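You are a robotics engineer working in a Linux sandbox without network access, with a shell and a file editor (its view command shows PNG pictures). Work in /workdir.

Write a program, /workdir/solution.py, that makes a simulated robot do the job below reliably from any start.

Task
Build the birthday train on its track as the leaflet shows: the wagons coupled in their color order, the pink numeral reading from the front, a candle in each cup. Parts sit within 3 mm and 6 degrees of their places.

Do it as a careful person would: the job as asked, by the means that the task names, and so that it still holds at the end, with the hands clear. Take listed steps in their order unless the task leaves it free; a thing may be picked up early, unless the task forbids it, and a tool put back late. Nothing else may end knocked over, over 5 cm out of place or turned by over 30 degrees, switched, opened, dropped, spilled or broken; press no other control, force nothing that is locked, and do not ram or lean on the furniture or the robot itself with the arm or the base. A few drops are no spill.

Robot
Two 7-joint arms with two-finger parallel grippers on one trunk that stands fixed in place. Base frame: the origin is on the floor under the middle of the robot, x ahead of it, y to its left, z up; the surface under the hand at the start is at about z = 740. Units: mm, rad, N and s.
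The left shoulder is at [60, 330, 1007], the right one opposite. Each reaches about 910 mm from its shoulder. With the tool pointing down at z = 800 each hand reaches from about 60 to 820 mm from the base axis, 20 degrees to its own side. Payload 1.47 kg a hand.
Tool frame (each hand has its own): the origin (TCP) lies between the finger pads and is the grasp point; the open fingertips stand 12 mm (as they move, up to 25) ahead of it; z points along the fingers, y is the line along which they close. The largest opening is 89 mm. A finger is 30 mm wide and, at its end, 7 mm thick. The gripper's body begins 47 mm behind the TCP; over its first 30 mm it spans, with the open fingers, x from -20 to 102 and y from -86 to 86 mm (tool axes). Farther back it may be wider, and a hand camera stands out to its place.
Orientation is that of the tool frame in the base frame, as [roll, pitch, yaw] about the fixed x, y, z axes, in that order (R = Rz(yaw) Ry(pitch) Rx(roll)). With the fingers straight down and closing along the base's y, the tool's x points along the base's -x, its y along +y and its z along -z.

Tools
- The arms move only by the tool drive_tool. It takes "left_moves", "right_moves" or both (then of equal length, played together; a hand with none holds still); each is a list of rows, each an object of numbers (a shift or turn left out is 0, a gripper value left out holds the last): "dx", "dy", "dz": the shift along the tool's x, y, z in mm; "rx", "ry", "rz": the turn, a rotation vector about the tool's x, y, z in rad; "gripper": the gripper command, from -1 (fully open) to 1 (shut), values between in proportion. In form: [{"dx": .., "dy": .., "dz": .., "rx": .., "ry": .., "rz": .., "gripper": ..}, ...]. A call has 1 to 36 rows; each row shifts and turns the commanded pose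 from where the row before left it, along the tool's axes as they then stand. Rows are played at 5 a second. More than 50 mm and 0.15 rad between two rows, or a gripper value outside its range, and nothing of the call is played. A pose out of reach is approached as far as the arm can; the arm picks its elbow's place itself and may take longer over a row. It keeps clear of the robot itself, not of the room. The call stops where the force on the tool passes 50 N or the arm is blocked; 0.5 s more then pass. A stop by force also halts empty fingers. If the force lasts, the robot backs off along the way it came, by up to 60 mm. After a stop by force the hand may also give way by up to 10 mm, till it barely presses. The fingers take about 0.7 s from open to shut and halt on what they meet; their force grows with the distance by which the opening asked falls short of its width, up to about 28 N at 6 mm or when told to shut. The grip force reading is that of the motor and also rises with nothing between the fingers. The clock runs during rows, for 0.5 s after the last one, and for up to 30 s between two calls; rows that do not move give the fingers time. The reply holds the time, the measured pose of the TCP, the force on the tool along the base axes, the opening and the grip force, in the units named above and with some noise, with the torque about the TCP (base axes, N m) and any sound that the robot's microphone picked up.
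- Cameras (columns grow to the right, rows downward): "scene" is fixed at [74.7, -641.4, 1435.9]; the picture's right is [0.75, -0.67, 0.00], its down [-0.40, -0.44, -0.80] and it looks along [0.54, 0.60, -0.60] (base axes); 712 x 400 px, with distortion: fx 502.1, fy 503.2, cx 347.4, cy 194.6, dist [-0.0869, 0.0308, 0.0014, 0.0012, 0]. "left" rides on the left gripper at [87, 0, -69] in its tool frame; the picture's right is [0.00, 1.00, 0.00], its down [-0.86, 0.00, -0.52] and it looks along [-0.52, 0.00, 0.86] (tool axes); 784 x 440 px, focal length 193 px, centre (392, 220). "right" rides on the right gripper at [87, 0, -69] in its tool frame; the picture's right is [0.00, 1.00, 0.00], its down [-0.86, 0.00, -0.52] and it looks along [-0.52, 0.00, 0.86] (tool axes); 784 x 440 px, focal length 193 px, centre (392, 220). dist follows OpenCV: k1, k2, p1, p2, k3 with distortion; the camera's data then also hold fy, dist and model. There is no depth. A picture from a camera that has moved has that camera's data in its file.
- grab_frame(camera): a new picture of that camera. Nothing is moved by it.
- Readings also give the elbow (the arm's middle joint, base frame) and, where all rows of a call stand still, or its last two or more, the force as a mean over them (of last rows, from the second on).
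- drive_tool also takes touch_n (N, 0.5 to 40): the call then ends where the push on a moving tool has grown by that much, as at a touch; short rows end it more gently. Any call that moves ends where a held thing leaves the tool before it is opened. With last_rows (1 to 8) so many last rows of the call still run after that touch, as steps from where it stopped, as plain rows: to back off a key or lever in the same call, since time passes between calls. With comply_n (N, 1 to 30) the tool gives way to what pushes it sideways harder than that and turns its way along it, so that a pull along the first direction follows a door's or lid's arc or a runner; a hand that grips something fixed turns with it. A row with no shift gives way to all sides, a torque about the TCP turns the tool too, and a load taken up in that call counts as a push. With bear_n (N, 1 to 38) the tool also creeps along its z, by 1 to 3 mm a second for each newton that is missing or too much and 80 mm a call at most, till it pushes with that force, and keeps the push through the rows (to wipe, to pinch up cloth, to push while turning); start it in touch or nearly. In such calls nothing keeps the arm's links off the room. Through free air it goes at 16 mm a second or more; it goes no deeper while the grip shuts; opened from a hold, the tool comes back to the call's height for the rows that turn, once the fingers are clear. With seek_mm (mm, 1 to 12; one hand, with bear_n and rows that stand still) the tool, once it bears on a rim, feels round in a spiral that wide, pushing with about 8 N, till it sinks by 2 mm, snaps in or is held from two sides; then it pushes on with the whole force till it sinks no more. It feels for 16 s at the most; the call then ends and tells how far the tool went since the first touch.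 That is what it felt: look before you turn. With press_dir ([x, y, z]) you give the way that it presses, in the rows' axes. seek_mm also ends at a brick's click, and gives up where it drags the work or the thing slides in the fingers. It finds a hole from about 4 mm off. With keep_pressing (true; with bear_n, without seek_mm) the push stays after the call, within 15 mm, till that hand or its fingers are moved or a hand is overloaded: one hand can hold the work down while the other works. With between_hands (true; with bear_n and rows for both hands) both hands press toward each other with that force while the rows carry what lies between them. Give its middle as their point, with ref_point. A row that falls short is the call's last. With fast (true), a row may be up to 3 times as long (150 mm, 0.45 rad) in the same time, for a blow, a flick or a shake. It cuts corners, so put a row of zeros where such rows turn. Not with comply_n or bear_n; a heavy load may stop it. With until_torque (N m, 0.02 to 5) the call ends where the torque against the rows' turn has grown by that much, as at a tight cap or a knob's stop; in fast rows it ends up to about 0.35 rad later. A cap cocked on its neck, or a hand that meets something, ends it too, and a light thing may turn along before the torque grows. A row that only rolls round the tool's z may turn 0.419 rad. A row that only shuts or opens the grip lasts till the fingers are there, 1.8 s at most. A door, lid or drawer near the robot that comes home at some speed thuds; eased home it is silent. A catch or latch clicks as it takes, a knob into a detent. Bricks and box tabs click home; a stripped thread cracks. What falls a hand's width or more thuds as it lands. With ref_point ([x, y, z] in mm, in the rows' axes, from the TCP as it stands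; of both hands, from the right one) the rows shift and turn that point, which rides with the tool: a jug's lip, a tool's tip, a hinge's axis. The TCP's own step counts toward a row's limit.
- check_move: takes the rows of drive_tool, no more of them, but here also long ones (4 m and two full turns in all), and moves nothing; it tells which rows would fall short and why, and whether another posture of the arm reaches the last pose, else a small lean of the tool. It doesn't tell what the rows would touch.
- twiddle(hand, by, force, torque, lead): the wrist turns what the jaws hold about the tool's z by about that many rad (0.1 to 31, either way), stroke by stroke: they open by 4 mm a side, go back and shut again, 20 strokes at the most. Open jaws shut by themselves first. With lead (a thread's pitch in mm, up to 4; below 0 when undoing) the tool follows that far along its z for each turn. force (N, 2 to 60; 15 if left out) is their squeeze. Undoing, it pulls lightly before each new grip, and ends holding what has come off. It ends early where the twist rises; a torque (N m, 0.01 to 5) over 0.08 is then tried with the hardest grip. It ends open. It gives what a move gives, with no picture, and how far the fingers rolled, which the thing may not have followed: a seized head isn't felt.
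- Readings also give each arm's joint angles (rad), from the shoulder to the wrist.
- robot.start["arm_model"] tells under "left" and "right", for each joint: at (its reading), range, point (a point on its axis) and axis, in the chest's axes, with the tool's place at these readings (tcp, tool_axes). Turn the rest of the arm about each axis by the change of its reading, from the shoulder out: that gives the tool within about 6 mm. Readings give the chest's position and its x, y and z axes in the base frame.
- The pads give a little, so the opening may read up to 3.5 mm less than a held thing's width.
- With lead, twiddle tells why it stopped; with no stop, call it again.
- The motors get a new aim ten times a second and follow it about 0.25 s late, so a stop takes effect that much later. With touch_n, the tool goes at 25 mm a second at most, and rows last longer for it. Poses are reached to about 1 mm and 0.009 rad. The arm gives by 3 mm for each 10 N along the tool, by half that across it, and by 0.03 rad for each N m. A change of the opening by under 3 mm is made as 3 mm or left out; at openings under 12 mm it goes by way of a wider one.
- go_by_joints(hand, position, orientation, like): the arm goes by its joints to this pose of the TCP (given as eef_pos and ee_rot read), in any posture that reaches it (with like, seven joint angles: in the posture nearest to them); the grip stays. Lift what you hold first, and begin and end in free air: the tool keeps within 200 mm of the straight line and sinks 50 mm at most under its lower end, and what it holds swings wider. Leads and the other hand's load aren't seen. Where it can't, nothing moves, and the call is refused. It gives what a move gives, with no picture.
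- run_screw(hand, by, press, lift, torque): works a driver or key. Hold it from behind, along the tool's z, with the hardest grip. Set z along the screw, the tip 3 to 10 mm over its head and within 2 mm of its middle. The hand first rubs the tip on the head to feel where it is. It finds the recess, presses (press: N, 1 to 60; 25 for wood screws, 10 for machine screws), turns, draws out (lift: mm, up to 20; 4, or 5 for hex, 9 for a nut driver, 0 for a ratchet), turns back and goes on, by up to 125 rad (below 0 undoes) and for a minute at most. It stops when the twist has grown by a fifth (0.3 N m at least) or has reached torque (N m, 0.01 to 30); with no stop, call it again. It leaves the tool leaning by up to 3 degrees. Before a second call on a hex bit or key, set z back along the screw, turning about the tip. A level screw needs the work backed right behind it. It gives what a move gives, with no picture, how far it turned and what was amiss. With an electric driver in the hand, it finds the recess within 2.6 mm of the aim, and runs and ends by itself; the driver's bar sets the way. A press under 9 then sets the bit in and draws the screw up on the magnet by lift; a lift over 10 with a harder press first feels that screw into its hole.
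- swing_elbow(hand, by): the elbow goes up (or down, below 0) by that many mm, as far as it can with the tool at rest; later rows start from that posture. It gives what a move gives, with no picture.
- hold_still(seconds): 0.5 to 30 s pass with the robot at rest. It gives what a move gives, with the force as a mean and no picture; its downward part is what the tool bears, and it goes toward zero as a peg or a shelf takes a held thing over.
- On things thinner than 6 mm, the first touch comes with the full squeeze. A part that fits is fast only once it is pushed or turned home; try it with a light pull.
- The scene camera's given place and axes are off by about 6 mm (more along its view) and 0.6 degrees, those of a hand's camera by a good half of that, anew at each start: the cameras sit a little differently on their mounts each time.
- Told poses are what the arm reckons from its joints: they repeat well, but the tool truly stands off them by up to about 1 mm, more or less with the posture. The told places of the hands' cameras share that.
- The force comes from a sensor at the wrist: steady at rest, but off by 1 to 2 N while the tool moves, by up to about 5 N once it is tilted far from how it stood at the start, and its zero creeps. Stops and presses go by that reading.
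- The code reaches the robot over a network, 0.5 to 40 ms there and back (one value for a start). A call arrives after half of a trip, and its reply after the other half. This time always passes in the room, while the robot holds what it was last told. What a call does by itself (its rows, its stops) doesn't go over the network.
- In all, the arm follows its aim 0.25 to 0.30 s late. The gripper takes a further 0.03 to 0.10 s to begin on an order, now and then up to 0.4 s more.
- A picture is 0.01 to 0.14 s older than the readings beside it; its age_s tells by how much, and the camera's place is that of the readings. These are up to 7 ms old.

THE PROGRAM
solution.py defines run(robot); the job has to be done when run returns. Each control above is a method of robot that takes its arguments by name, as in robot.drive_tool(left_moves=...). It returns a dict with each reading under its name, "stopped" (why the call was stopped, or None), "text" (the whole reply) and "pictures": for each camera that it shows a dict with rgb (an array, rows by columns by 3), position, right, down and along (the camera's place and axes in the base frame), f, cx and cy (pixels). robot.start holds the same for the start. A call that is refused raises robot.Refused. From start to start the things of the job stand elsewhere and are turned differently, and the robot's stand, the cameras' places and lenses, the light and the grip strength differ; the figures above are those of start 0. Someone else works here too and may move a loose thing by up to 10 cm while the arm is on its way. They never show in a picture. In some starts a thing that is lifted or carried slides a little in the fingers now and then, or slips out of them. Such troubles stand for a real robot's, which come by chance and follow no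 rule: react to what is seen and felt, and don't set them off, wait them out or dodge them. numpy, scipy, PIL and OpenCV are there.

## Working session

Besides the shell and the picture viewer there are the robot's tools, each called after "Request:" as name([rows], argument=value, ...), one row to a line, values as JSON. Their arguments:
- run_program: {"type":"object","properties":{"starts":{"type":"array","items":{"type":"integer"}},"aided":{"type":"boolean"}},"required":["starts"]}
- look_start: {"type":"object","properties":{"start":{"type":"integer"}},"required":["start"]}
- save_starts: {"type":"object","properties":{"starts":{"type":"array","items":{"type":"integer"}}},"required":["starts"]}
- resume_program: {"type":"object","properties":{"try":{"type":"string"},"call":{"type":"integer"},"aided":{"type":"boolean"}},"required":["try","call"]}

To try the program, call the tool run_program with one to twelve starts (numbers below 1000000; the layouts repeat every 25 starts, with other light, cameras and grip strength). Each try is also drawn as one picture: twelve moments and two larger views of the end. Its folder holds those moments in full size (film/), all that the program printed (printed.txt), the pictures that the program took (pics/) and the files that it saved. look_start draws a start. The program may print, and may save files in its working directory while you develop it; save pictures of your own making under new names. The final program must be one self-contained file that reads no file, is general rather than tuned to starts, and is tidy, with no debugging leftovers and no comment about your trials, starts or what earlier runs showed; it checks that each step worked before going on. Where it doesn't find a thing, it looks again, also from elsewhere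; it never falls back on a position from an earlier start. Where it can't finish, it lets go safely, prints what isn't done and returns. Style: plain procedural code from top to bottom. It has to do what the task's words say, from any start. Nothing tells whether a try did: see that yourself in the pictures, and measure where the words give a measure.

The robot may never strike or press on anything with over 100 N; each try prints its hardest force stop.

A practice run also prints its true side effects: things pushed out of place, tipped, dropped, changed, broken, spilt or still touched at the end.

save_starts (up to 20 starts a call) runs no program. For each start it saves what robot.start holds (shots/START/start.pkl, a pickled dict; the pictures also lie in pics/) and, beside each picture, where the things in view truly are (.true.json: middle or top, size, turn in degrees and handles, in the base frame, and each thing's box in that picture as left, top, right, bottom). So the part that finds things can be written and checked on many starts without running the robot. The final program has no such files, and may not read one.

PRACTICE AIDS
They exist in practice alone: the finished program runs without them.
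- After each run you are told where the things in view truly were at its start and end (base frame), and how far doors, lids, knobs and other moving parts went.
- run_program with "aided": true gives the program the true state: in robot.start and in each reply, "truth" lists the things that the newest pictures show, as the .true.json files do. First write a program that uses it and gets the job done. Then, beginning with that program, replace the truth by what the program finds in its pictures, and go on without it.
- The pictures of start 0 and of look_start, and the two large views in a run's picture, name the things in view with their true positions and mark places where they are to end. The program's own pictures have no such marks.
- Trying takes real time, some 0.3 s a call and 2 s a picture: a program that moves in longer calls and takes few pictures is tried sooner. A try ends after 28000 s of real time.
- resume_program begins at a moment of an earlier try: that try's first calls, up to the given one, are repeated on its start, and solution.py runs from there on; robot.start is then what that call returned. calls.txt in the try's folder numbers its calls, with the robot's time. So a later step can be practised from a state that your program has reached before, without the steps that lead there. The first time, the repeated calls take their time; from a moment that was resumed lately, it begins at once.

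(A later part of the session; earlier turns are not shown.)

```bash
cd /workdir && sed -n 730,1250p runs/017_start3/trace.txt | grep -v "#[0-9]\|make_view\|fit[0-9]* \(track\|blue\|purple\|rack\|boiler\|cab\|stack\|numeral\|candle\)" | cut -c1-170
```

```text
  457.2     fit206 cup v[73, 74, 75] q0.84 (536.2 -74.6 775.9 | y-90.3 p0.2 r-0.4) moved(0.1 -0.1 0.2) 0.0deg TRUE err(1.3 -1.6 1.9) yaw -157.0
  457.2     fit207 cup v[73, 74, 75] q0.95 (536.4 -130.6 776.0 | y-90.0 p1.4 r0.2) moved(0.2 -0.5 0.4) 0.0deg TRUE err(0.4 -0.9 2.0) yaw 45.0
  457.2     fit210 cup v[73, 74, 75] q0.81 (536.6 -30.3 775.8 | y-90.5 p0.1 r-0.3) moved(0.1 -0.1 0.2) 0.0deg TRUE err(1.6 -2.3 1.8) yaw -68.0
  457.2     fit211 cup v[73, 74, 75] q0.92 (536.6 -173.6 776.0 | y-90.1 p1.0 r-0.1) moved(0.3 0.2 0.8) 0.0deg TRUE err(0.6 -0.7 2.0) yaw -115.0
  457.2     search212 orange v[73, 74, 75] [1.0s]
  457.2         0.45 (535.2 -156.5 741.1 | y-87.3 p-0.0 r0.0) TRUE err(0.1 -4.3 -11.0) yaw -90.0
  457.2     search213 orange v[73, 74, 75] [18.7s]
  457.2         0.64 (536.0 -152.7 753.4 | y-90.1 p0.4 r-0.2) TRUE err(1.0 -0.6 1.3) yaw -90.0
  457.2 take_stock 
  512.2     search214 track v[76, 77, 78, 79, 80, 81, 82, 83] [3.6s]
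  512.2         0.55 (535.3 164.5 739.9 | y-90.2 p-0.0 r-0.0) TRUE err(-0.1 -0.5 -28.0) yaw -90.0
  512.2         0.37 (535.2 88.4 739.4 | y-90.3 p0.0 r-0.0) TRUE err(-0.7 -76.6 -28.6) yaw -90.0
  512.2         0.27 (515.3 134.0 739.6 | y-86.5 p-0.0 r0.0) TRUE err(-9.6 -30.7 -28.4) yaw -90.0
  512.2         0.27 (524.6 237.1 740.1 | y-88.0 p0.0 r-0.0) TRUE err(-4.7 72.2 -27.9) yaw -90.0
  512.2     search215 rack v[76, 77, 78, 79, 80, 81, 82, 83] [0.4s]
  512.2         0.81 (736.8 -204.4 739.7 | y79.6 p0.0 r-0.0)
  512.2         0.40 (182.6 577.5 739.7 | y89.8 p-0.0 r0.0)
  512.2         0.38 (140.2 -562.1 739.9 | y90.1 p0.0 r0.0)
  512.2         0.35 (117.1 -509.8 739.9 | y143.8 p0.0 r0.0)
  512.2     search216 cup v[76, 77, 78, 79, 80, 81, 82, 83] [3.7s]
  512.2         0.64 (536.2 -200.1 740.0 | y-0.5 p-0.0 r-0.0) TRUE err(0.2 -27.1 -34.0) yaw -115.0
  512.2         0.60 (513.3 -208.5 748.4 | y94.5 p87.7 r6.3) TRUE err(-22.4 -25.5 -35.2) yaw -115.0
  512.2         0.58 (544.3 97.9 748.0 | y-0.4 p84.6 r-0.0) TRUE err(19.2 125.9 -35.1) yaw -68.0
  512.2         0.57 (543.7 -158.3 748.2 | y-0.1 p84.7 r-1.1) TRUE err(17.6 14.9 -34.9) yaw -115.0
  512.2         0.54 (526.2 96.5 748.1 | y160.7 p86.3 r-15.3) TRUE err(-18.7 125.2 -35.2) yaw -68.0
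  512.2         0.52 (543.7 -4.6 748.3 | y5.1 p85.7 r5.1) TRUE err(18.7 23.4 -35.0) yaw -68.0
  512.2     search217 candle v[76, 77, 78, 79, 80, 81, 82, 83] [2.5s]
  512.2         0.93 (359.9 -38.3 740.2 | y-0.1 p0.0 r0.0) TRUE err(-0.1 -0.3 0.7) yaw 0.0
  512.2         0.60 (-146.4 -62.2 746.0 | y125.4 p90.0 r-145.3) TRUE err(-505.9 -59.7 -29.1) yaw 0.0
  512.2         0.44 (-142.7 -207.6 747.0 | y-89.2 p89.2 r0.5) TRUE err(-502.6 -205.1 -27.5) yaw 0.0
  512.2         0.42 (197.6 -518.9 746.1 | y12.7 p89.4 r-77.7) TRUE err(-162.6 -445.4 -28.8) yaw 0.0
  512.2         0.40 (914.4 -191.1 747.4 | y-169.7 p83.0 r-0.3) TRUE err(137.7 -19.6 -29.3) yaw -100.0
  512.2         0.39 (200.5 477.1 745.8 | y63.8 p89.9 r-26.4) TRUE err(-159.6 550.6 -29.2) yaw 0.0
  512.2     search218 orange v[76, 77, 78, 79, 80, 81, 82, 83] [1.4s]
  512.2         0.61 (531.2 -146.5 740.7 | y-89.4 p0.0 r-0.0) TRUE err(-3.8 5.7 -11.4) yaw -90.0
  512.2 look_around 
  545.7     fit229 cup v[84, 85, 86] q0.88 (536.1 -74.7 776.8 | y-90.4 p0.0 r-0.4) moved(0.0 0.1 -0.0) 0.0deg TRUE err(1.1 -1.7 2.8) yaw -157.0
  545.7     fit230 cup v[84, 85, 86] q0.58 (530.2 -200.0 740.1 | y-0.5 p-0.0 r-0.0) moved(-6.0 0.1 0.0) 0.0deg TRUE err(-5.8 -27.0 -33.9) yaw -115.0
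  545.7     fit233 cup v[84, 85, 86] q0.81 (536.3 -30.5 776.5 | y-90.6 p0.0 r-0.3) moved(-0.1 -0.0 0.0) 0.0deg TRUE err(1.4 -2.5 2.5) yaw -68.0
  545.7     fit234 cup v[84, 85, 86] q0.71 (513.7 -211.1 748.7 | y94.6 p87.7 r6.3) moved(0.4 -2.6 0.2) 0.0deg TRUE err(-22.0 -28.1 -34.9) yaw -115.0
  545.7     search236 orange v[84, 85, 86] [0.8s]
  545.7         0.53 (536.8 -139.2 741.0 | y90.1 p-0.0 r0.0) TRUE err(1.8 10.7 -11.1) yaw -90.0
  545.7     search237 orange v[84, 85, 86] [19.2s]
  545.7         0.69 (535.7 -152.2 753.7 | y-90.1 p0.8 r-0.3) TRUE err(0.8 -0.2 1.7) yaw -90.0
  545.7     fit242 cup v[84, 85, 86] q0.88 (536.1 -74.7 776.8 | y-90.3 p0.0 r-0.4) moved(-0.0 0.0 0.0) 0.0deg TRUE err(1.1 -1.7 2.8) yaw -157.0
  545.7     fit243 cup v[84, 85, 86] q0.49 (528.5 -198.4 740.0 | y-0.5 p-0.0 r-0.0) moved(-1.7 1.6 -0.0) 0.0deg TRUE err(-7.5 -25.4 -34.0) yaw -115.0
  545.7     fit246 cup v[84, 85, 86] q0.81 (536.3 -30.5 776.5 | y-90.5 p0.0 r-0.4) moved(-0.0 -0.0 0.0) 0.0deg TRUE err(1.4 -2.5 2.5) yaw -68.0
  545.7     fit247 cup v[84, 85, 86] q0.47 (513.4 -211.7 748.8 | y88.3 p87.7 r-0.0) moved(-0.3 -0.6 0.2) 0.1deg TRUE err(-22.3 -28.7 -34.8) yaw -115.0
  545.7 work_on ========== orange wagon
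  545.7   plan_transfer orange right final=True w40 take(536.0 -152.8 798.8 | y89.9 p-0.8 r-179.7) give(535.7 -155.7 798.5 | y89.9 p0.0 r180.0) [0.0s]
  545.7 pick_up 
  571.7     fit248 orange v[87] q0.92 (535.9 -152.5 752.7 | y-90.1 p0.8 r-0.3) moved(0.1 -0.3 -1.1) 0.0deg TRUE err(0.9 -0.6 0.6) yaw -90.0
  571.7     fit249 orange v[87] q0.91 (535.8 -152.6 752.3 | y-90.1 p0.8 r-0.3) moved(-0.0 -0.1 -0.3) 0.0deg TRUE err(0.9 -0.7 0.3) yaw -90.0
  571.7     fit250 orange v[87] q0.88 (535.9 -152.6 752.4 | y89.9 p-0.8 r0.3) moved(0.0 -0.1 -0.3) 0.0deg TRUE err(1.0 -3.0 0.3) yaw -90.0
  575.3   lower False (33.0, 4, 5) [0.0s]
  575.3     fit251 orange v[88] q0.83 (536.0 -152.3 752.1 | y-90.0 p0.8 r-0.3) moved(0.1 0.2 -0.5) 0.1deg TRUE err(1.1 -0.3 0.0) yaw -90.0
  575.3     fit252 orange v[87, 88] q0.88 (536.0 -152.7 751.8 | y-90.1 p0.8 r-0.3) moved(-0.1 -0.4 -0.3) 0.1deg TRUE err(1.0 -0.8 -0.3) yaw -90.0
  577.3 seat 
  579.5     fit255 orange v[89] q0.85 (535.2 -156.6 778.8 | y-90.1 p-0.5 r0.1) moved(0.2 -0.4 -0.0) 0.7deg TRUE err(0.2 -1.3 -0.2) yaw -90.0
  579.5     fit256 orange v[89] q0.86 (535.2 -157.0 778.7 | y-90.0 p-1.2 r0.1) moved(0.2 -0.8 -0.2) 1.4deg TRUE err(0.2 -1.5 -0.4) yaw -90.0
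  580.7     fit259 orange v[90] q0.90 (534.9 -155.6 768.7 | y-90.0 p-0.0 r0.1) moved(0.0 -0.1 -0.0) 0.2deg TRUE err(0.9 -1.5 -0.4) yaw -90.0
  580.7     fit260 orange v[90] q0.90 (534.9 -155.7 768.6 | y-90.0 p-0.1 r0.1) moved(0.1 -0.2 -0.1) 0.3deg TRUE err(0.9 -1.5 -0.5) yaw -90.0
  584.9   lower True (17.2, 1.5, 3) [0.0s]
  584.9   height_left -0.2 [0.0s]
  584.9   height_left -0.2 [0.0s]
  584.9 let_go 
  587.5     fit262 orange v[91] q0.93 (535.6 -155.7 751.6 | y-90.0 p-0.2 r-0.2) moved(0.3 -1.2 0.3) 0.4deg TRUE err(0.6 -1.4 -0.5) yaw -90.0
  587.5   sits_right True [1.3 0.4] [0.1s]
  587.5 work_on ========== cup 3
  587.5 find_again 
  587.5 look_around 
  602.4     fit270 orange v[92, 93, 94] q0.86 (535.6 -155.3 753.4 | y-89.9 p-0.3 r-0.2) moved(-0.2 -0.6 0.4) 0.1deg TRUE err(0.7 -1.1 1.3) yaw -90.0
  602.4     fit273 cup v[92, 93, 94] q0.79 (536.0 -75.0 776.2 | y-90.5 p0.0 r-0.4) moved(0.1 -0.3 0.1) 0.0deg TRUE err(1.1 -2.0 2.2) yaw -157.0
  602.4     fit276 cup v[92, 93, 94] q0.67 (536.3 -30.8 776.1 | y-90.6 p0.0 r-0.4) moved(0.0 -0.3 0.1) 0.0deg TRUE err(1.4 -2.8 2.1) yaw -68.0
  602.4     fit277 cup v[92, 93, 94] q0.70 (514.1 -206.1 748.9 | y88.2 p87.7 r0.0) moved(0.7 5.6 0.1) 0.1deg TRUE err(-20.6 -20.1 -34.7) yaw -114.0
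  602.4     search282 cup v[92, 93, 94] [1.8s]
  602.4         0.73 (545.5 -99.1 749.4 | y-0.4 p80.5 r-0.1) TRUE err(20.4 -26.2 -32.9) yaw -157.0
  602.4         0.72 (553.8 -198.4 740.0 | y-0.7 p-0.0 r-0.0) TRUE err(18.8 -22.4 -34.0) yaw -114.0
  602.4         0.64 (740.0 -106.0 749.5 | y-101.0 p78.5 r-0.4) TRUE err(203.2 16.4 -32.5) yaw 46.0
  602.4         0.60 (517.4 -102.1 739.9 | y0.0 p0.0 r0.0) TRUE err(-17.6 -29.1 -34.1) yaw -157.0
  602.4         0.56 (518.2 16.0 748.8 | y179.0 p84.7 r-2.0) TRUE err(-26.7 43.8 -34.3) yaw -68.0
  602.4         0.53 (553.6 -151.4 740.0 | y-0.2 p-0.0 r-0.0) TRUE err(18.6 -19.4 -34.0) yaw 46.0
  602.4     search283 cup v[92, 93, 94] [12.3s]
  602.4         0.73 (543.9 -101.9 752.1 | y89.2 p76.2 r86.9) TRUE err(18.9 -28.6 -31.8) yaw -157.0
  602.4         0.71 (542.7 -198.9 757.5 | y94.7 p-75.1 r85.8) TRUE err(17.6 -22.8 -26.3) yaw -114.0
  602.4         0.68 (528.7 -100.4 752.1 | y-82.6 p28.7 r101.3) TRUE err(-16.1 -27.7 -33.6) yaw -157.0
  602.4         0.51 (557.5 -161.4 756.4 | y139.7 p74.4 r31.3) TRUE err(19.5 -20.2 -25.3) yaw 46.0
  602.4         0.47 (736.1 -108.3 759.3 | y-18.3 p41.6 r99.3) TRUE err(197.0 14.7 -25.9) yaw 46.0
  602.4         0.47 (711.5 -279.0 746.5 | y-87.1 p41.9 r30.8) TRUE err(171.7 -109.0 -31.1) yaw -114.0
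  602.4     fit289 orange v[92, 93, 94] q0.85 (535.6 -155.3 753.6 | y-89.9 p-0.3 r-0.3) moved(-0.1 -0.3 0.2) 0.0deg TRUE err(0.6 -1.1 1.5) yaw -90.0
  602.4     fit292 cup v[92, 93, 94] q0.79 (536.0 -75.1 776.4 | y-90.4 p0.0 r-0.4) moved(-0.0 -0.1 0.1) 0.0deg TRUE err(1.1 -2.1 2.4) yaw -157.0
  602.4     fit295 cup v[92, 93, 94] q0.69 (536.3 -30.9 776.2 | y-90.6 p-0.0 r-0.4) moved(-0.0 -0.1 0.1) 0.0deg TRUE err(1.4 -2.9 2.2) yaw -68.0
  602.4     fit296 cup v[92, 93, 94] q0.45 (514.5 -204.4 749.0 | y88.3 p87.7 r-0.0) moved(0.3 1.7 0.0) 0.1deg TRUE err(-20.2 -18.4 -34.6) yaw -114.0
  602.4 work_on ========== cup 3
  602.4 find_again 
  602.4 look_around 
  631.8     fit303 orange v[95, 96, 97] q0.86 (535.7 -155.6 753.9 | y-90.1 p-0.3 r-0.3) moved(0.1 -0.9 -0.3) 0.0deg TRUE err(0.8 -1.4 1.8) yaw -90.0
  631.8     fit306 cup v[95, 96, 97] q0.83 (536.1 -75.7 776.6 | y-90.5 p-0.0 r-0.4) moved(-0.1 0.0 -0.1) 0.0deg TRUE err(1.2 -2.7 2.6) yaw -157.0
  631.8     fit307 cup v[95, 96, 97] q0.68 (543.4 -102.6 752.0 | y89.1 p76.2 r86.9) moved(-0.5 -0.7 -0.0) 0.0deg TRUE err(18.4 -29.2 -31.9) yaw -157.0
  631.8     fit310 cup v[95, 96, 97] q0.65 (536.4 -31.5 776.3 | y-90.6 p-0.1 r-0.4) moved(-0.1 -0.1 0.0) 0.0deg TRUE err(1.5 -3.5 2.3) yaw -68.0
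  631.8     search311 cup v[95, 96, 97] [1.7s]
  631.8         0.67 (525.0 -97.7 749.2 | y-150.4 p83.6 r7.6) TRUE err(-19.3 -28.5 -33.7) yaw -157.0
  631.8         0.66 (544.4 -200.4 749.3 | y-1.1 p85.8 r-1.7) TRUE err(19.4 -24.3 -34.0) yaw -114.0
  631.8         0.64 (515.2 -199.2 760.1 | y-179.5 p-1.5 r-179.8) TRUE err(-20.1 -23.2 -33.9) yaw -114.0
  631.8         0.56 (713.5 -241.6 749.9 | y75.8 p81.7 r2.1) TRUE err(181.3 -56.1 -32.6) yaw -114.0
  631.8         0.56 (737.9 -111.7 749.6 | y-104.3 p77.4 r-2.8) TRUE err(201.0 10.7 -32.2) yaw 46.0
  631.8         0.52 (703.9 -288.6 740.1 | y0.8 p0.0 r0.0) TRUE err(168.9 -112.6 -33.9) yaw -114.0
  631.8     search312 cup v[95, 96, 97] [12.3s]
  631.8         0.64 (518.9 -113.3 743.8 | y-169.0 p-3.5 r20.2) TRUE err(-16.2 22.2 -30.8) yaw 46.0
  631.8         0.62 (503.9 -190.3 750.4 | y-67.6 p55.8 r-40.1) TRUE err(-22.7 -17.7 -29.3) yaw -114.0
  631.8         0.62 (738.3 -108.1 749.8 | y130.4 p-60.5 r-50.9) TRUE err(200.9 14.7 -31.1) yaw 46.0
  631.8         0.59 (556.1 -208.7 760.1 | y-178.4 p-19.0 r111.1) TRUE err(19.7 -23.4 -27.3) yaw -114.0
  631.8         0.58 (552.4 -6.6 743.9 | y112.4 p28.2 r16.6) TRUE err(18.3 26.7 -31.6) yaw -68.0
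  631.8         0.56 (720.5 -235.8 745.1 | y0.3 p-13.7 r-55.3) TRUE err(184.1 -51.6 -33.4) yaw -114.0
  631.8 take_stock 
  682.3     search313 track v[98, 99, 100, 101, 102, 103, 104, 105] [3.4s]
  682.3         0.56 (535.2 164.3 740.4 | y-90.2 p-0.0 r-0.0) TRUE err(-0.3 -0.7 -27.6) yaw -90.0
  682.3         0.40 (534.6 88.6 739.5 | y-90.1 p0.0 r0.0) TRUE err(-0.6 -76.4 -28.5) yaw -90.0
  682.3         0.26 (524.1 241.0 740.1 | y-87.9 p-0.0 r0.0) TRUE err(-5.0 76.2 -27.9) yaw -90.0
  682.3     search314 rack v[98, 99, 100, 101, 102, 103, 104, 105] [0.3s]
  682.3         0.80 (736.5 -204.2 739.8 | y79.3 p0.0 r-0.0)
  682.3         0.29 (121.0 483.7 740.2 | y-0.1 p0.0 r0.0)
  682.3     search315 cup v[98, 99, 100, 101, 102, 103, 104, 105] [4.3s]
  682.3         0.67 (542.4 -106.2 747.9 | y21.5 p86.7 r14.9) TRUE err(17.4 26.9 -35.5) yaw 46.0
  682.3         0.63 (508.9 -96.5 750.0 | y-59.3 p78.7 r-1.0) TRUE err(-20.9 27.2 -32.0) yaw 46.0
  682.3         0.61 (543.4 97.4 748.0 | y19.1 p86.9 r9.4) TRUE err(18.2 127.1 -35.4) yaw -68.0
  682.3         0.57 (525.2 -205.6 748.4 | y179.0 p86.0 r-0.4) TRUE err(-19.8 -29.4 -34.9) yaw -114.0
  682.3         0.52 (515.6 100.0 740.0 | y0.2 p0.0 r0.0) TRUE err(-19.4 128.0 -34.0) yaw -68.0
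  682.3         0.51 (497.3 219.4 749.5 | y-13.8 p82.8 r-4.3) TRUE err(-28.0 245.8 -33.2) yaw -68.0
  682.3     search316 candle v[98, 99, 100, 101, 102, 103, 104, 105] [2.5s]
  682.3         0.96 (359.9 -38.6 740.1 | y0.1 p0.0 r-0.0) TRUE err(-0.1 -0.6 0.6) yaw 0.0
  682.3         0.67 (-147.0 -63.2 745.9 | y112.6 p90.0 r-158.0) TRUE err(-506.6 -60.7 -29.1) yaw 0.0
  682.3         0.42 (198.5 -452.7 746.1 | y-89.7 p89.2 r-0.0) TRUE err(-161.3 -450.2 -28.4) yaw 0.0
  682.3         0.41 (25.6 467.0 747.7 | y-1.1 p86.5 r-0.3) TRUE err(-299.0 504.5 -25.1) yaw 0.0
  682.3         0.40 (201.1 453.8 746.7 | y83.6 p89.0 r-6.0) TRUE err(-158.6 527.3 -27.7) yaw 0.0
  682.3         0.38 (-146.1 -213.0 745.9 | y-93.9 p89.8 r-4.0) TRUE err(-506.0 -210.5 -29.0) yaw 0.0
  682.3     search317 cup v[98, 99, 100, 101, 102, 103, 104, 105] [4.1s]
  682.3         0.63 (508.9 -96.5 750.0 | y-59.3 p78.7 r-1.0) TRUE err(-20.9 27.2 -32.0) yaw 46.0
  682.3         0.61 (543.4 97.4 748.0 | y19.1 p86.9 r9.4) TRUE err(18.2 127.1 -35.4) yaw -68.0
  682.3         0.57 (525.2 -205.6 748.4 | y179.0 p86.0 r-0.4) TRUE err(-19.8 -29.4 -34.9) yaw -114.0
  682.3         0.52 (515.6 100.0 740.0 | y0.2 p0.0 r0.0) TRUE err(-19.4 128.0 -34.0) yaw -68.0
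  682.3         0.51 (497.3 219.4 749.5 | y-13.8 p82.8 r-4.3) TRUE err(-28.0 245.8 -33.2) yaw -68.0
  682.3         0.46 (502.8 169.5 749.7 | y-76.3 p82.4 r-0.1) TRUE err(-29.8 187.9 -33.0) yaw -68.0
  682.3 look_around 
  719.0     fit324 orange v[106, 107, 108] q0.85 (535.1 -154.9 753.8 | y-90.0 p-0.2 r-0.2) moved(-0.0 3.3 -0.4) 0.2deg TRUE err(0.2 -0.7 1.7) yaw -90.0
  719.0     fit330 cup v[106, 107, 108] q0.91 (535.5 -74.5 776.6 | y-90.5 p0.1 r-0.5) moved(0.1 0.4 -0.1) 0.1deg TRUE err(0.6 -1.5 2.6) yaw -157.0
  719.0     fit331 cup v[106, 107, 108] q0.84 (544.6 -105.9 747.9 | y21.3 p86.7 r14.9) moved(2.1 0.3 -0.0) 0.3deg TRUE err(19.5 27.2 -35.6) yaw 46.0
  719.0     fit334 cup v[106, 107, 108] q0.89 (535.9 -30.1 776.5 | y-90.8 p0.1 r-0.4) moved(0.1 0.6 -0.1) 0.0deg TRUE err(1.0 -2.1 2.5) yaw -68.0
  719.0     search336 cup v[106, 107, 108] [2.0s]
  719.0         0.76 (525.8 -107.1 748.4 | y164.2 p85.3 r-12.1) TRUE err(-19.1 25.6 -34.8) yaw 46.0
  719.0         0.58 (555.3 -208.6 759.6 | y-179.6 p-0.8 r-179.5) TRUE err(20.2 -32.7 -34.4) yaw -114.0
  719.0         0.57 (526.7 -0.9 748.5 | y176.2 p86.7 r-2.3) TRUE err(-18.2 27.4 -35.0) yaw -68.0
  719.0         0.56 (545.2 1.1 748.4 | y4.8 p84.5 r4.9) TRUE err(20.1 29.1 -34.7) yaw -68.0
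  719.0         0.56 (545.6 109.1 748.1 | y1.7 p84.7 r2.1) TRUE err(20.5 137.0 -35.0) yaw -68.0
  719.0         0.51 (721.4 -220.8 750.4 | y103.5 p79.8 r10.9) TRUE err(186.0 -34.9 -31.9) yaw -114.0
  719.0     search337 cup v[106, 107, 108] [13.6s]
  719.0         0.69 (527.4 -105.7 752.8 | y100.0 p-66.4 r-97.8) TRUE err(-17.6 25.8 -31.8) yaw 46.0
  719.0         0.56 (542.5 -6.0 759.3 | y126.2 p63.0 r131.4) TRUE err(17.0 21.7 -27.7) yaw -68.0
  719.0         0.48 (507.6 68.1 742.1 | y103.1 p-25.2 r-1.6) TRUE err(-26.7 91.9 -32.8) yaw -68.0
  719.0         0.47 (557.4 -224.5 754.1 | y9.5 p-5.0 r-104.4) TRUE err(21.0 -38.9 -32.4) yaw -114.0
  719.0         0.47 (554.4 97.8 749.8 | y-16.0 p-31.2 r-58.6) TRUE err(19.2 134.7 -29.8) yaw -68.0
  719.0         0.42 (505.9 148.9 755.6 | y-19.6 p-3.0 r-68.2) TRUE err(-26.1 185.7 -24.7) yaw -68.0
  719.0     fit343 orange v[106, 107, 108] q0.85 (535.1 -154.9 753.6 | y-90.0 p-0.2 r-0.3) moved(-0.0 0.0 -0.1) 0.0deg TRUE err(0.1 -0.7 1.5) yaw -90.0
  719.0     fit346 cup v[106, 107, 108] q0.90 (535.5 -74.4 776.5 | y-90.5 p0.1 r-0.5) moved(-0.0 0.0 -0.0) 0.1deg TRUE err(0.6 -1.4 2.5) yaw -157.0
  719.0     fit347 cup v[106, 107, 108] q0.80 (544.6 -105.7 747.8 | y6.2 p86.8 r0.0) moved(0.0 0.2 -0.1) 0.1deg TRUE err(19.5 27.4 -35.6) yaw 46.0
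  719.0     fit350 cup v[106, 107, 108] q0.91 (535.9 -30.1 776.4 | y-90.8 p0.1 r-0.5) moved(-0.0 0.1 -0.1) 0.0deg TRUE err(1.0 -2.1 2.4) yaw -68.0
  719.0 work_on ========== cup 3
  719.0 find_again 
  719.0 look_around 
  750.8     fit358 orange v[109, 110, 111] q0.85 (535.8 -154.6 753.5 | y-89.9 p-0.1 r-0.3) moved(0.1 0.4 -0.0) 0.1deg TRUE err(0.8 -0.4 1.4) yaw -90.0
  750.8     fit364 cup v[109, 110, 111] q0.94 (536.2 -74.2 776.6 | y-90.2 p0.1 r-0.5) moved(-0.2 -0.0 -0.1) 0.0deg TRUE err(1.2 -1.2 2.6) yaw -157.0
  750.8     fit367 cup v[109, 110, 111] q0.83 (536.5 -29.9 776.7 | y-90.6 p0.1 r-0.5) moved(-0.0 -0.1 0.0) 0.0deg TRUE err(1.6 -1.9 2.7) yaw -68.0
  750.8     fit368 cup v[109, 110, 111] q0.88 (526.8 -106.6 748.3 | y164.4 p85.3 r-12.1) moved(0.9 0.5 -0.1) 0.2deg TRUE err(-18.2 26.0 -34.9) yaw 46.0
  750.8     search372 cup v[109, 110, 111] [2.5s]
  750.8         0.72 (546.1 4.0 749.4 | y-2.4 p82.1 r-1.3) TRUE err(21.0 31.8 -33.3) yaw -68.0
  750.8         0.70 (545.0 -103.4 748.8 | y17.2 p84.6 r8.3) TRUE err(19.8 -28.9 -34.3) yaw -157.0
  750.8         0.54 (556.4 -196.7 759.9 | y179.9 p-0.1 r179.9) TRUE err(21.4 -20.6 -34.1) yaw -114.0
  750.8         0.54 (514.7 -205.3 760.0 | y-179.6 p-0.2 r-179.9) TRUE err(-20.3 -29.3 -34.0) yaw -114.0
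  750.8         0.53 (554.1 -151.7 740.0 | y-0.0 p-0.0 r-0.0) TRUE err(19.1 -19.7 -34.0) yaw 46.0
  750.8         0.50 (719.7 -215.2 749.6 | y84.9 p80.9 r8.2) TRUE err(187.0 -29.6 -32.9) yaw -114.0
  750.8     search373 cup v[109, 110, 111] [14.6s]
  750.8         0.67 (545.4 4.0 750.5 | y-94.3 p-43.4 r-84.3) TRUE err(20.3 32.0 -32.8) yaw -68.0
  750.8         0.65 (543.9 -106.1 765.9 | y65.3 p74.2 r65.8) TRUE err(18.8 25.7 -17.0) yaw 46.0
  750.8         0.58 (546.4 109.9 749.7 | y-96.5 p-43.3 r-82.0) TRUE err(21.4 137.7 -33.3) yaw -68.0
  750.8         0.53 (556.9 -163.5 759.6 | y149.2 p71.1 r42.5) TRUE err(19.4 21.8 -22.1) yaw -114.0
  750.8         0.52 (527.8 3.5 748.6 | y-88.5 p-28.9 r88.0) TRUE err(-17.2 31.4 -35.1) yaw -68.0
  750.8         0.42 (521.8 -154.8 777.3 | y-67.4 p87.5 r-127.5) TRUE err(-8.2 -14.1 -6.9) yaw 46.0
  750.8     fit379 orange v[109, 110, 111] q0.85 (535.8 -154.5 753.5 | y-89.9 p-0.2 r-0.3) moved(-0.0 0.0 -0.0) 0.0deg TRUE err(0.8 -0.4 1.5) yaw -90.0
  750.8     fit387 cup v[109, 110, 111] q0.95 (536.2 -74.2 776.7 | y-90.3 p0.1 r-0.5) moved(-0.0 0.0 -0.1) 0.0deg TRUE err(1.2 -1.2 2.7) yaw -157.0
  750.8     fit390 cup v[109, 110, 111] q0.83 (536.5 -29.9 776.7 | y-90.6 p0.1 r-0.5) moved(0.0 -0.0 -0.0) 0.0deg TRUE err(1.6 -1.9 2.7) yaw -68.0
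  750.8     fit391 cup v[109, 110, 111] q0.88 (526.8 -106.1 748.3 | y153.4 p84.9 r-23.3) moved(0.0 0.4 -0.0) 0.2deg TRUE err(-18.2 26.4 -34.9) yaw 46.0
  750.8 work_on ========== cup 3
  750.8 !!!!! SETBACK no grasp gets it there
  750.8 recover 
  750.8 work_on ========== cup 3
  750.8 find_again 
  750.8 look_around 
  790.3     fit398 orange v[112, 113, 114] q0.84 (535.3 -154.7 753.7 | y-90.0 p-0.1 r-0.4) moved(0.1 0.2 -0.2) 0.1deg TRUE err(0.4 -0.5 1.6) yaw -90.0
  790.3     fit404 cup v[112, 113, 114] q0.93 (535.7 -74.3 776.5 | y-90.5 p0.1 r-0.6) moved(0.2 -0.1 0.0) 0.0deg TRUE err(0.8 -1.3 2.5) yaw -157.0
  790.3     fit405 cup v[112, 113, 114] q0.58 (545.6 3.8 749.2 | y-2.4 p82.1 r-1.3) moved(-0.5 -0.2 -0.1) 0.0deg TRUE err(20.5 31.6 -33.4) yaw -68.0
  790.3     fit408 cup v[112, 113, 114] q0.90 (536.0 -30.0 776.5 | y-90.8 p0.1 r-0.5) moved(-0.1 0.0 0.0) 0.0deg TRUE err(1.1 -2.0 2.5) yaw -68.0
  790.3     search410 cup v[112, 113, 114] [2.1s]
  790.3         0.74 (526.1 -105.1 750.2 | y178.1 p80.0 r-0.3) TRUE err(-18.7 27.1 -32.1) yaw 46.0
  790.3         0.72 (544.7 -106.2 749.3 | y-4.7 p83.8 r-4.2) TRUE err(19.7 25.7 -33.6) yaw 46.0
  790.3         0.56 (516.7 -154.7 739.9 | y0.0 p0.0 r-0.0) TRUE err(-18.3 21.3 -34.1) yaw -114.0
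  790.3         0.56 (527.4 3.8 749.2 | y-161.0 p85.9 r11.8) TRUE err(-17.5 30.5 -34.1) yaw -68.0
  790.3         0.53 (544.6 -203.8 749.2 | y0.3 p81.7 r1.2) TRUE err(19.5 -28.0 -33.3) yaw -114.0
  790.3         0.51 (545.7 107.8 748.2 | y0.2 p85.7 r1.8) TRUE err(20.7 135.5 -35.0) yaw -68.0
  790.3     search411 cup v[112, 113, 114] [14.5s]
  790.3         0.71 (542.9 -107.0 753.1 | y107.2 p67.7 r109.9) TRUE err(17.8 24.8 -32.2) yaw 46.0
  790.3         0.64 (514.6 -94.7 766.1 | y-152.5 p-56.0 r-105.6) TRUE err(-17.9 27.7 -19.4) yaw 46.0
  790.3         0.55 (529.9 -0.2 754.8 | y-81.2 p27.9 r106.7) TRUE err(-14.8 27.7 -31.7) yaw -68.0
  790.3         0.49 (543.4 107.1 752.1 | y-94.7 p84.3 r-80.2) TRUE err(18.1 132.6 -31.7) yaw -68.0
  790.3         0.48 (505.4 140.6 760.0 | y-110.2 p-72.8 r-7.5) TRUE err(-25.1 177.0 -21.1) yaw -68.0
  790.3         0.46 (506.2 -144.4 753.9 | y53.9 p-25.0 r78.3) TRUE err(-21.4 -18.9 -28.2) yaw 46.0
  790.3     fit417 orange v[112, 113, 114] q0.85 (535.3 -154.7 753.5 | y-90.0 p-0.1 r-0.4) moved(0.1 -0.1 0.0) 0.0deg TRUE err(0.4 -0.5 1.4) yaw -90.0
  790.3     fit420 cup v[112, 113, 114] q0.90 (535.7 -74.2 776.3 | y-90.4 p0.2 r-0.6) moved(-0.0 0.1 0.1) 0.0deg TRUE err(0.8 -1.3 2.3) yaw -157.0
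  790.3     fit421 cup v[112, 113, 114] q0.62 (545.6 3.7 749.1 | y-1.0 p82.1 r-0.0) moved(-0.0 -0.1 -0.1) 0.0deg TRUE err(20.5 31.5 -33.5) yaw -68.0
  790.3     fit424 cup v[112, 113, 114] q0.89 (535.9 -29.9 776.4 | y-90.8 p0.2 r-0.6) moved(-0.0 0.1 0.1) 0.0deg TRUE err(1.0 -2.0 2.4) yaw -68.0
  790.3 work_on ========== cup 3
  790.3 !!!!! SETBACK no grasp gets it there
  790.3 recover 
  790.3 work_on ========== cup 3
  790.3 find_again 
  790.3 look_around 
```

```bash
cd /workdir && for s in 10 19 24; do echo "== $s"; grep -v "#[0-9]\|make_view\|fit[0-9]* " runs/017_start$s/trace.txt | grep -A22 -B4 SETBACK | cut -c1-170; done | head -230
```

```text
== 10
  228.4   plan_transfer blue left final=True w40 take(683.3 389.4 785.2 | y97.7 p0.0 r-180.0) give(507.5 -19.0 796.2 | y-89.2 p0.0 r180.0) [0.3s]
  228.4 pick_up 
  237.6   lower False (33.0, 4, 5) [0.0s]
  239.3 seat 
  241.7 !!!!! SETBACK it slipped out of the fingers
  241.7 recover 
  243.2 work_on ========== blue wagon
  243.2 find_again 
  243.2 look_around 
  258.6     search79 blue v[31, 32, 33] [0.8s]
  258.6         0.88 (660.2 347.4 738.6 | y72.2 p-0.0 r0.0) TRUE err(-0.1 -0.7 -1.5) yaw 72.0
  258.6 work_on ========== blue wagon
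  258.6   plan_transfer blue left final=True w40 take(660.2 347.4 783.7 | y72.2 p-0.0 r-180.0) give(506.9 -20.3 796.2 | y-89.2 p0.0 r180.0) [0.0s]
  258.6 pick_up 
  271.8   lower False (33.0, 4, 5) [0.0s]
  273.1 seat 
  275.2 !!!!! SETBACK it slipped out of the fingers
  275.2 recover 
  276.8 work_on ========== blue wagon
  276.8 find_again 
  276.8 look_around 
  292.5     search96 blue v[36, 37, 38] [0.9s]
  292.5         0.88 (641.3 319.4 738.5 | y60.4 p-0.0 r0.0) TRUE err(-0.3 -0.6 -1.6) yaw 60.0
  292.5 work_on ========== blue wagon
  292.5   plan_transfer blue left final=True w40 take(641.3 319.4 783.6 | y60.4 p-0.0 r-180.0) give(506.1 -19.9 794.6 | y-89.4 p0.0 r180.0) [0.0s]
  292.5 pick_up 
  305.9   lower False (33.0, 4, 5) [0.0s]
  307.2 seat 
  319.1   lower True (17.2, 1.5, 3) [0.0s]
  319.1   height_left 0.4 [0.0s]
  319.1   height_left 0.4 [0.0s]
  319.1 let_go 
  321.6   sits_right True [1.6 0.5] [0.1s]
  321.6 work_on ========== orange wagon
  321.6   plan_transfer orange left final=True w40 take(743.6 195.1 783.0 | y89.1 p0.0 r180.0) give(508.6 -120.6 796.6 | y-89.3 p0.0 r180.0) [0.3s]
  321.6 pick_up 
  333.6   lower False (33.0, 4, 5) [0.0s]
  335.5 seat 
  348.1   lower True (17.2, 1.5, 3) [0.0s]
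== 19
  289.9   sits_right True [0.5 0.6] [0.1s]
  289.9 work_on ========== cup 1
  289.9   plan_transfer cup right final=True w22.0 take(629.9 -203.2 775.6 | y60.5 p0.0 r180.0) give(501.0 -73.2 809.6 | y-89.3 p0.0 r180.0) [0.6s]
  289.9 pick_up 
  298.0 !!!!! SETBACK it is no longer there
  298.0 recover 
  299.7 work_on ========== cup 1
  299.7 find_again 
  299.7 look_around 
  315.2     search129 cup v[47, 48, 49] [2.5s]
  315.2         0.85 (674.2 -127.2 741.3 | y-0.6 p0.0 r0.0) TRUE err(0.2 -0.2 1.3) yaw -121.0
  315.2         0.68 (522.7 -153.8 740.0 | y0.0 p-0.0 r0.0) TRUE err(-102.3 99.2 0.0) yaw -74.0
  315.2         0.63 (868.9 -293.2 749.2 | y-120.9 p83.0 r3.7) TRUE err(238.2 -48.4 0.4) yaw -74.0
  315.2         0.60 (512.8 -245.2 750.0 | y-45.7 p89.6 r-47.0) TRUE err(-102.2 8.0 0.1) yaw -74.0
  315.2         0.59 (485.9 -140.2 749.1 | y-106.1 p84.4 r-4.5) TRUE err(-141.1 103.0 0.1) yaw -74.0
  315.2         0.55 (528.4 -34.8 749.0 | y-134.1 p83.4 r-2.6) TRUE err(-152.2 84.7 0.1) yaw -121.0
  315.2 work_on ========== cup 1
  315.2   plan_transfer cup right final=True w22.0 take(674.2 -127.2 777.2 | y119.4 p-0.0 r-180.0) give(502.8 -75.8 810.9 | y-89.6 p0.0 r180.0) [0.4s]
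  315.2 pick_up 
  332.3   lower False (33.0, 4, 5) [0.0s]
  333.6 seat 
  334.9 !!!!! SETBACK it slipped out of the fingers
  334.9 recover 
  336.5 work_on ========== cup 1
  336.5 find_again 
  336.5 look_around 
  351.0     search149 cup v[52, 53, 54] [1.9s]
  351.0         0.87 (668.5 -130.0 741.5 | y0.1 p0.0 r0.0) TRUE err(0.5 -0.0 1.5) yaw -115.0
  351.0         0.72 (531.2 -56.2 748.9 | y135.3 p80.2 r-0.3) TRUE err(-143.8 80.7 0.6) yaw -115.0
  351.0         0.58 (526.1 -152.7 739.9 | y0.7 p0.0 r0.0) TRUE err(-98.9 100.3 -0.1) yaw -74.0
  351.0         0.56 (520.6 -231.6 749.3 | y-104.6 p80.3 r-1.5) TRUE err(-106.6 11.8 1.0) yaw -74.0
  351.0         0.53 (518.6 62.1 739.7 | y-0.1 p0.0 r0.0) TRUE err(-149.4 192.1 -0.3) yaw -115.0
  351.0         0.50 (528.3 -106.8 750.5 | y120.2 p79.5 r-1.9) TRUE err(-145.0 31.5 2.3) yaw -115.0
  351.0 work_on ========== cup 1
  351.0   plan_transfer cup right final=True w22.0 take(668.5 -130.0 777.4 | y-14.9 p0.0 r180.0) give(503.3 -75.0 812.0 | y-90.0 p0.0 r-180.0) [0.4s]
  351.0 pick_up 
  363.1   lower False (33.0, 4, 5) [0.0s]
  364.4 seat 
  372.9   lower True (15, 1.5, 3) [0.0s]
  372.9   height_left 0.4 [0.0s]
  372.9   height_left 0.4 [0.0s]
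  372.9 let_go 
  375.5   sits_right True [0.6 0.7] [0.1s]
  375.5 work_on ========== cup 2
== 24
   77.6         0.29 (582.4 459.2 793.4 | y-51.4 p-73.0 r-56.5) TRUE err(8.5 10.4 28.3) yaw 84.0
   77.6 work_on ========== boiler
   77.6   plan_transfer boiler left final=True w32 take(582.6 477.8 780.1 | y83.7 p0.0 r-180.0) give(592.0 224.8 815.1 | y-91.7 p0.0 r180.0) [0.1s]
   77.6 pick_up 
  105.1 !!!!! SETBACK it is no longer there
  105.1 recover 
  106.7 work_on ========== boiler
  106.7 find_again 
  106.7 look_around 
  121.5     search20 boiler v[12, 13, 14] [0.9s]
  121.5         0.73 (669.1 528.2 739.8 | y78.7 p0.0 r-0.0) TRUE err(0.6 0.8 -0.7) yaw 79.0
  121.5     search21 boiler v[12, 13, 14] [10.0s]
  121.5         0.61 (665.1 528.5 790.2 | y-100.6 p-0.7 r-171.7) TRUE err(1.3 4.9 -3.1) yaw 79.0
  121.5 work_on ========== boiler
  121.5   plan_transfer boiler left final=True w32 take(669.1 528.3 781.1 | y78.7 p0.0 r180.0) give(592.0 224.8 815.1 | y-91.7 p0.0 r180.0) [0.0s]
  121.5 pick_up 
  144.3   lower False (33.0, 4, 5) [0.0s]
  145.7 seat 
  156.1   lower True (15, 1.5, 3) [0.0s]
  156.1   height_left 7.5 [0.0s]
  156.1   height_left 7.5 [0.0s]
  156.1   height_left 7.5 [0.0s]
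  159.6   lower True (15, 1.5, 3) [0.0s]
  159.6   height_left 7.6 [0.0s]
  159.6   height_left 7.6 [0.0s]
  159.6   height_left 7.6 [0.0s]
  163.8   lower True (15, 1.5, 3) [0.0s]
--
  358.9   plan_transfer cup right final=True w22.0 take(553.9 -223.5 775.6 | y-0.9 p-0.0 r-180.0) give(583.7 -32.1 809.9 | y-91.5 p0.0 r-180.0) [0.3s]
  358.9 pick_up 
  368.3   lower False (33.0, 4, 5) [0.0s]
  369.6 seat 
  371.6 !!!!! SETBACK it slipped out of the fingers
  371.6 recover 
  373.1 work_on ========== cup 2
  373.1 find_again 
  373.1 look_around 
  388.7     search150 cup v[57, 58, 59] [1.5s]
  388.7         0.86 (557.8 -194.9 749.6 | y-84.5 p85.0 r6.8) TRUE err(-1.5 2.1 0.5) yaw -166.0
  388.7         0.78 (590.0 -155.5 747.8 | y-21.9 p86.7 r-17.8) TRUE err(41.0 50.8 -1.6) yaw -166.0
  388.7         0.73 (574.7 -56.9 747.9 | y-177.4 p88.0 r3.4) TRUE err(-22.3 -66.8 -35.7) yaw -52.0
  388.7         0.65 (571.7 -159.1 748.5 | y-177.4 p87.1 r3.6) TRUE err(2.7 48.0 -1.0) yaw -166.0
  388.7         0.63 (601.2 -63.6 739.8 | y-0.1 p-0.0 r0.0) TRUE err(14.2 -73.6 -34.2) yaw -52.0
  388.7         0.60 (600.9 -110.7 739.9 | y0.6 p-0.0 r-0.0) TRUE err(41.9 96.3 -0.1) yaw -166.0
  388.7 work_on ========== cup 2
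  388.7   plan_transfer cup right final=False w22.0 take(557.0 -225.4 770.8 | y88.6 p-50.0 r-180.0) give(400.0 -138.4 772.1 | y-90.0 p35.0 r180.0) [7.0s]
  388.7 pick_up 
  406.4   lower False (33.0, 4, 5) [0.0s]
  408.6 set_down 
  419.1   lower True (20, 1.5, 3) [0.0s]
  419.1 let_go 
  421.6 work_on ========== cup 2
  421.6   plan_transfer cup right final=True w22.0 take(683.2 -208.8 776.2 | y134.8 p-0.0 r-180.0) give(584.9 -32.4 809.9 | y-91.4 p0.0 r-180.0) [0.3s]
  421.6 pick_up 
  435.4   lower False (33.0, 4, 5) [0.0s]
```

```bash
cd /workdir && grep -B7 -A3 "SETBACK it slipped" runs/017_start{10,19,24}/trace.txt | cut -d/ -f2- | cut -c1-230; grep -A6 " 305.9   lower" runs/017_start10/trace.txt | cut -c1-200;  grep "rows 1.0 ->" runs/017_start10/trace.txt | cut -c1-120
```

```text
017_start10/trace.txt-  237.6    #153 grab_frame {'camera': 'left'}
017_start10/trace.txt-  237.6   make_view v30 (683.0 389.4 784.9 | y97.4 p-0.2 r-179.8) [0.0s]
017_start10/trace.txt-  237.6     fit68 blue v[30] q0.82 (682.9 388.8 739.8 | y97.7 p0.0 r0.0) moved(0.1 -0.4 0.1) 0.1deg TRUE err(0.1 -1.3 -0.3) yaw 98.0
017_start10/trace.txt-  237.6     fit69 blue v[29, 30] q0.87 (682.9 389.1 739.9 | y97.6 p-0.0 r0.0) moved(-0.0 0.2 0.1) 0.1deg TRUE err(0.0 -1.1 -0.2) yaw 98.0
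017_start10/trace.txt-  239.3    #154 left 1 rows 1.0 -> [683.2 388.8 785.3] gap 40.0 F [1.  0.1 1.8] 
017_start10/trace.txt-  239.3 seat 
017_start10/trace.txt-  241.7    #155 left 36 rows  -> [645.1 302.7 797.9] gap 0.0 F [ 0.2  0.3 -0.2] stopped in row 9 (left hand): the held thing left the tool; the commanded pose is now the measured one
017_start10/trace.txt:  241.7 !!!!! SETBACK it slipped out of the fingers
017_start10/trace.txt-  241.7 recover 
017_start10/trace.txt-  243.2    #156 left 5 rows  -> [644.8 302.2 842.8] gap 0.0 F [ 0.7  0.2 -0.2] 
017_start10/trace.txt-  243.2 work_on ========== blue wagon
--
017_start10/trace.txt-  271.8    #170 grab_frame {'camera': 'left'}
017_start10/trace.txt-  271.8   make_view v35 (659.9 346.8 783.4 | y72.1 p0.1 r-179.9) [0.0s]
017_start10/trace.txt-  271.8     fit83 blue v[35] q0.84 (660.0 347.1 739.4 | y72.2 p0.0 r0.0) moved(-0.1 0.1 0.4) 0.1deg TRUE err(-0.3 -1.0 -0.6) yaw 72.0
017_start10/trace.txt-  271.8     fit84 blue v[34, 35] q0.86 (660.1 347.3 739.5 | y72.2 p0.0 r0.0) moved(0.1 0.1 0.1) 0.0deg TRUE err(-0.2 -0.8 -0.5) yaw 72.0
017_start10/trace.txt-  273.1    #171 left 1 rows 1.0 -> [661.1 346.9 785.5] gap 40.0 F [0.5 0.2 3.1] 
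017_start10/trace.txt-  273.1 seat 
017_start10/trace.txt-  275.2    #172 left 32 rows  -> [627.2 268.4 799.1] gap 0.0 F [ 0.6  0.  -0.1] stopped in row 9 (left hand): the held thing left the tool; the commanded pose is now the measured one
017_start10/trace.txt:  275.2 !!!!! SETBACK it slipped out of the fingers
017_start10/trace.txt-  275.2 recover 
017_start10/trace.txt-  276.8    #173 left 5 rows  -> [627.1 268.7 843.7] gap 0.0 F [ 0.6 -0.1  0. ] 
017_start10/trace.txt-  276.8 work_on ========== blue wagon
--
017_start19/trace.txt-  332.3    #182 grab_frame {'camera': 'right'}
017_start19/trace.txt-  332.3   make_view v51 (674.2 -126.0 777.1 | y119.0 p0.0 r-180.0) [0.0s]
017_start19/trace.txt-  332.3     fit131 cup v[51] q0.92 (674.2 -126.2 741.3 | y118.8 p-0.0 r-0.0) moved(-0.5 0.4 -0.0) 0.2deg TRUE err(0.2 0.8 1.3) yaw -121.0
017_start19/trace.txt-  332.3     fit132 cup v[50, 51] q0.86 (674.5 -126.6 740.9 | y118.7 p-0.0 r-0.0) moved(0.2 -0.4 -0.4) 0.0deg TRUE err(0.5 0.4 0.9) yaw -121.0
017_start19/trace.txt-  333.6    #183 right 1 rows 1.0 -> [ 674.3 -126.1  777.3] gap 20.4 F [ 0.7 -1.1  0.7] 
017_start19/trace.txt-  333.6 seat 
017_start19/trace.txt-  334.9    #184 right 36 rows  -> [ 668.3 -124.6  787.5] gap 0.0 F [ 0.7 -1.1  0.9] stopped in row 5 (right hand): the held thing left the tool; the commanded pose is now the measured one
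017_start19/trace.txt:  334.9 !!!!! SETBACK it slipped out of the fingers
017_start19/trace.txt-  334.9 recover 
017_start19/trace.txt-  336.5    #185 right 5 rows  -> [ 668.4 -124.2  832.6] gap 0.0 F [ 0.8 -0.9  0.9] 
017_start19/trace.txt-  336.5 work_on ========== cup 1
--
017_start24/trace.txt-  368.3    #199 grab_frame {'camera': 'right'}
017_start24/trace.txt-  368.3   make_view v56 (555.1 -223.4 775.8 | y-0.9 p-0.2 r179.8) [0.0s]
017_start24/trace.txt-  368.3     fit133 cup v[56] q0.94 (555.1 -222.9 740.2 | y-1.2 p0.0 r0.0) moved(0.3 -0.1 0.2) 0.1deg TRUE err(0.1 1.1 0.2) yaw -114.0
017_start24/trace.txt-  368.3     fit134 cup v[55, 56] q0.87 (555.2 -222.9 740.4 | y-1.2 p0.0 r0.0) moved(0.1 0.0 0.2) 0.0deg TRUE err(0.2 1.1 0.4) yaw -114.0
017_start24/trace.txt-  369.6    #200 right 1 rows 1.0 -> [ 555.1 -223.3  776.1] gap 20.4 F [-0.4 -0.5  0.9] 
017_start24/trace.txt-  369.6 seat 
017_start24/trace.txt-  371.6    #201 right 20 rows  -> [ 564.5 -161.8  829.9] gap 0.0 F [-0.3 -0.7  1. ] stopped in row 8 (right hand): the held thing left the tool; the commanded pose is now the measured one
017_start24/trace.txt:  371.6 !!!!! SETBACK it slipped out of the fingers
017_start24/trace.txt-  371.6 recover 
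017_start24/trace.txt-  373.1    #202 right 5 rows  -> [ 564.5 -161.7  875. ] gap 0.0 F [-0.5 -0.4  0.7] 
017_start24/trace.txt-  373.1 work_on ========== cup 2
  305.9   lower False (33.0, 4, 5) [0.0s]
  305.9    #187 grab_frame {'camera': 'left'}
  305.9   make_view v40 (641.2 319.1 783.7 | y60.1 p0.1 r-179.9) [0.0s]
  305.9     fit101 blue v[40] q0.83 (641.0 319.0 739.3 | y60.3 p-0.0 r-0.0) moved(-0.2 0.0 0.5) 0.1deg TRUE err(-0.6 -1.0 -0.8) yaw 60.0
  305.9     fit102 blue v[39, 40] q0.87 (641.2 319.3 739.5 | y60.4 p-0.0 r0.0) moved(0.3 0.4 0.3) 0.0deg TRUE err(-0.3 -0.7 -0.5) yaw 60.0
  307.2    #188 left 1 rows 1.0 -> [640.8 319.1 785.3] gap 40.0 F [0.8 0.  2. ] 
  307.2 seat 
   74.4    #30 left 1 rows 1.0 -> [667.8  75.8 780.1] gap 32.1 F [0.5 0.  0.3] 
  104.7    #53 left 1 rows 1.0 -> [440.7 423.  796.5] gap 39.6 F [ 0.2 -0.2  0. ] 
  136.4    #77 left 1 rows 1.0 -> [335.8 225.4 782.5] gap 24.8 F [0.4 0.  0.2] 
  216.2    #137 left 1 rows 1.0 -> [638.5 236.9 785.2] gap 40.0 F [ 0.1 -0.1  2.7] 
  239.3    #154 left 1 rows 1.0 -> [683.2 388.8 785.3] gap 40.0 F [1.  0.1 1.8] 
  273.1    #171 left 1 rows 1.0 -> [661.1 346.9 785.5] gap 40.0 F [0.5 0.2 3.1] 
  307.2    #188 left 1 rows 1.0 -> [640.8 319.1 785.3] gap 40.0 F [0.8 0.  2. ] 
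  335.5    #205 left 1 rows 1.0 -> [743.2 195.9 785.3] gap 40.0 F [-0.4 -0.1  3.4] 
  362.4    #223 left 1 rows 1.0 -> [378.  -55.6 795.2] gap 12.0 F [ 0.4  0.3 -0.1] 
  392.5    #242 right 1 rows 1.0 -> [660.4 -99.6 776.5] gap 22.0 F [ 0.2 -0.1  0.8] 
  413.3    #259 right 1 rows 1.0 -> [ 629.9 -208.4  776.8] gap 22.0 F [ 0.7 -0.3  0.8] 
  437.0    #276 right 1 rows 1.0 -> [ 563.3 -268.7  775.4] gap 21.1 F [ 0.2 -0.3  0.3] 
  462.3    #293 right 1 rows 1.0 -> [716.5 -84.9 776.1] gap 20.4 F [ 0.2 -0.1  0.2] 
  489.6    #313 right 1 rows 1.0 -> [ 767.7 -167.6  811.8] gap 12.0 F [ 0.3 -0.6  0.6] 
  514.3    #330 right 1 rows 1.0 -> [ 746.5 -213.1  811.7] gap 12.0 F [0.8 0.2 0.7] 
  539.6    #347 right 1 rows 1.0 -> [ 728.  -259.6  811.6] gap 12.0 F [0.6 0.  0.7] 
  561.8    #364 right 1 rows 1.0 -> [ 706.6 -304.4  811. ] gap 12.0 F [ 0.3 -0.3  0.6] 
```

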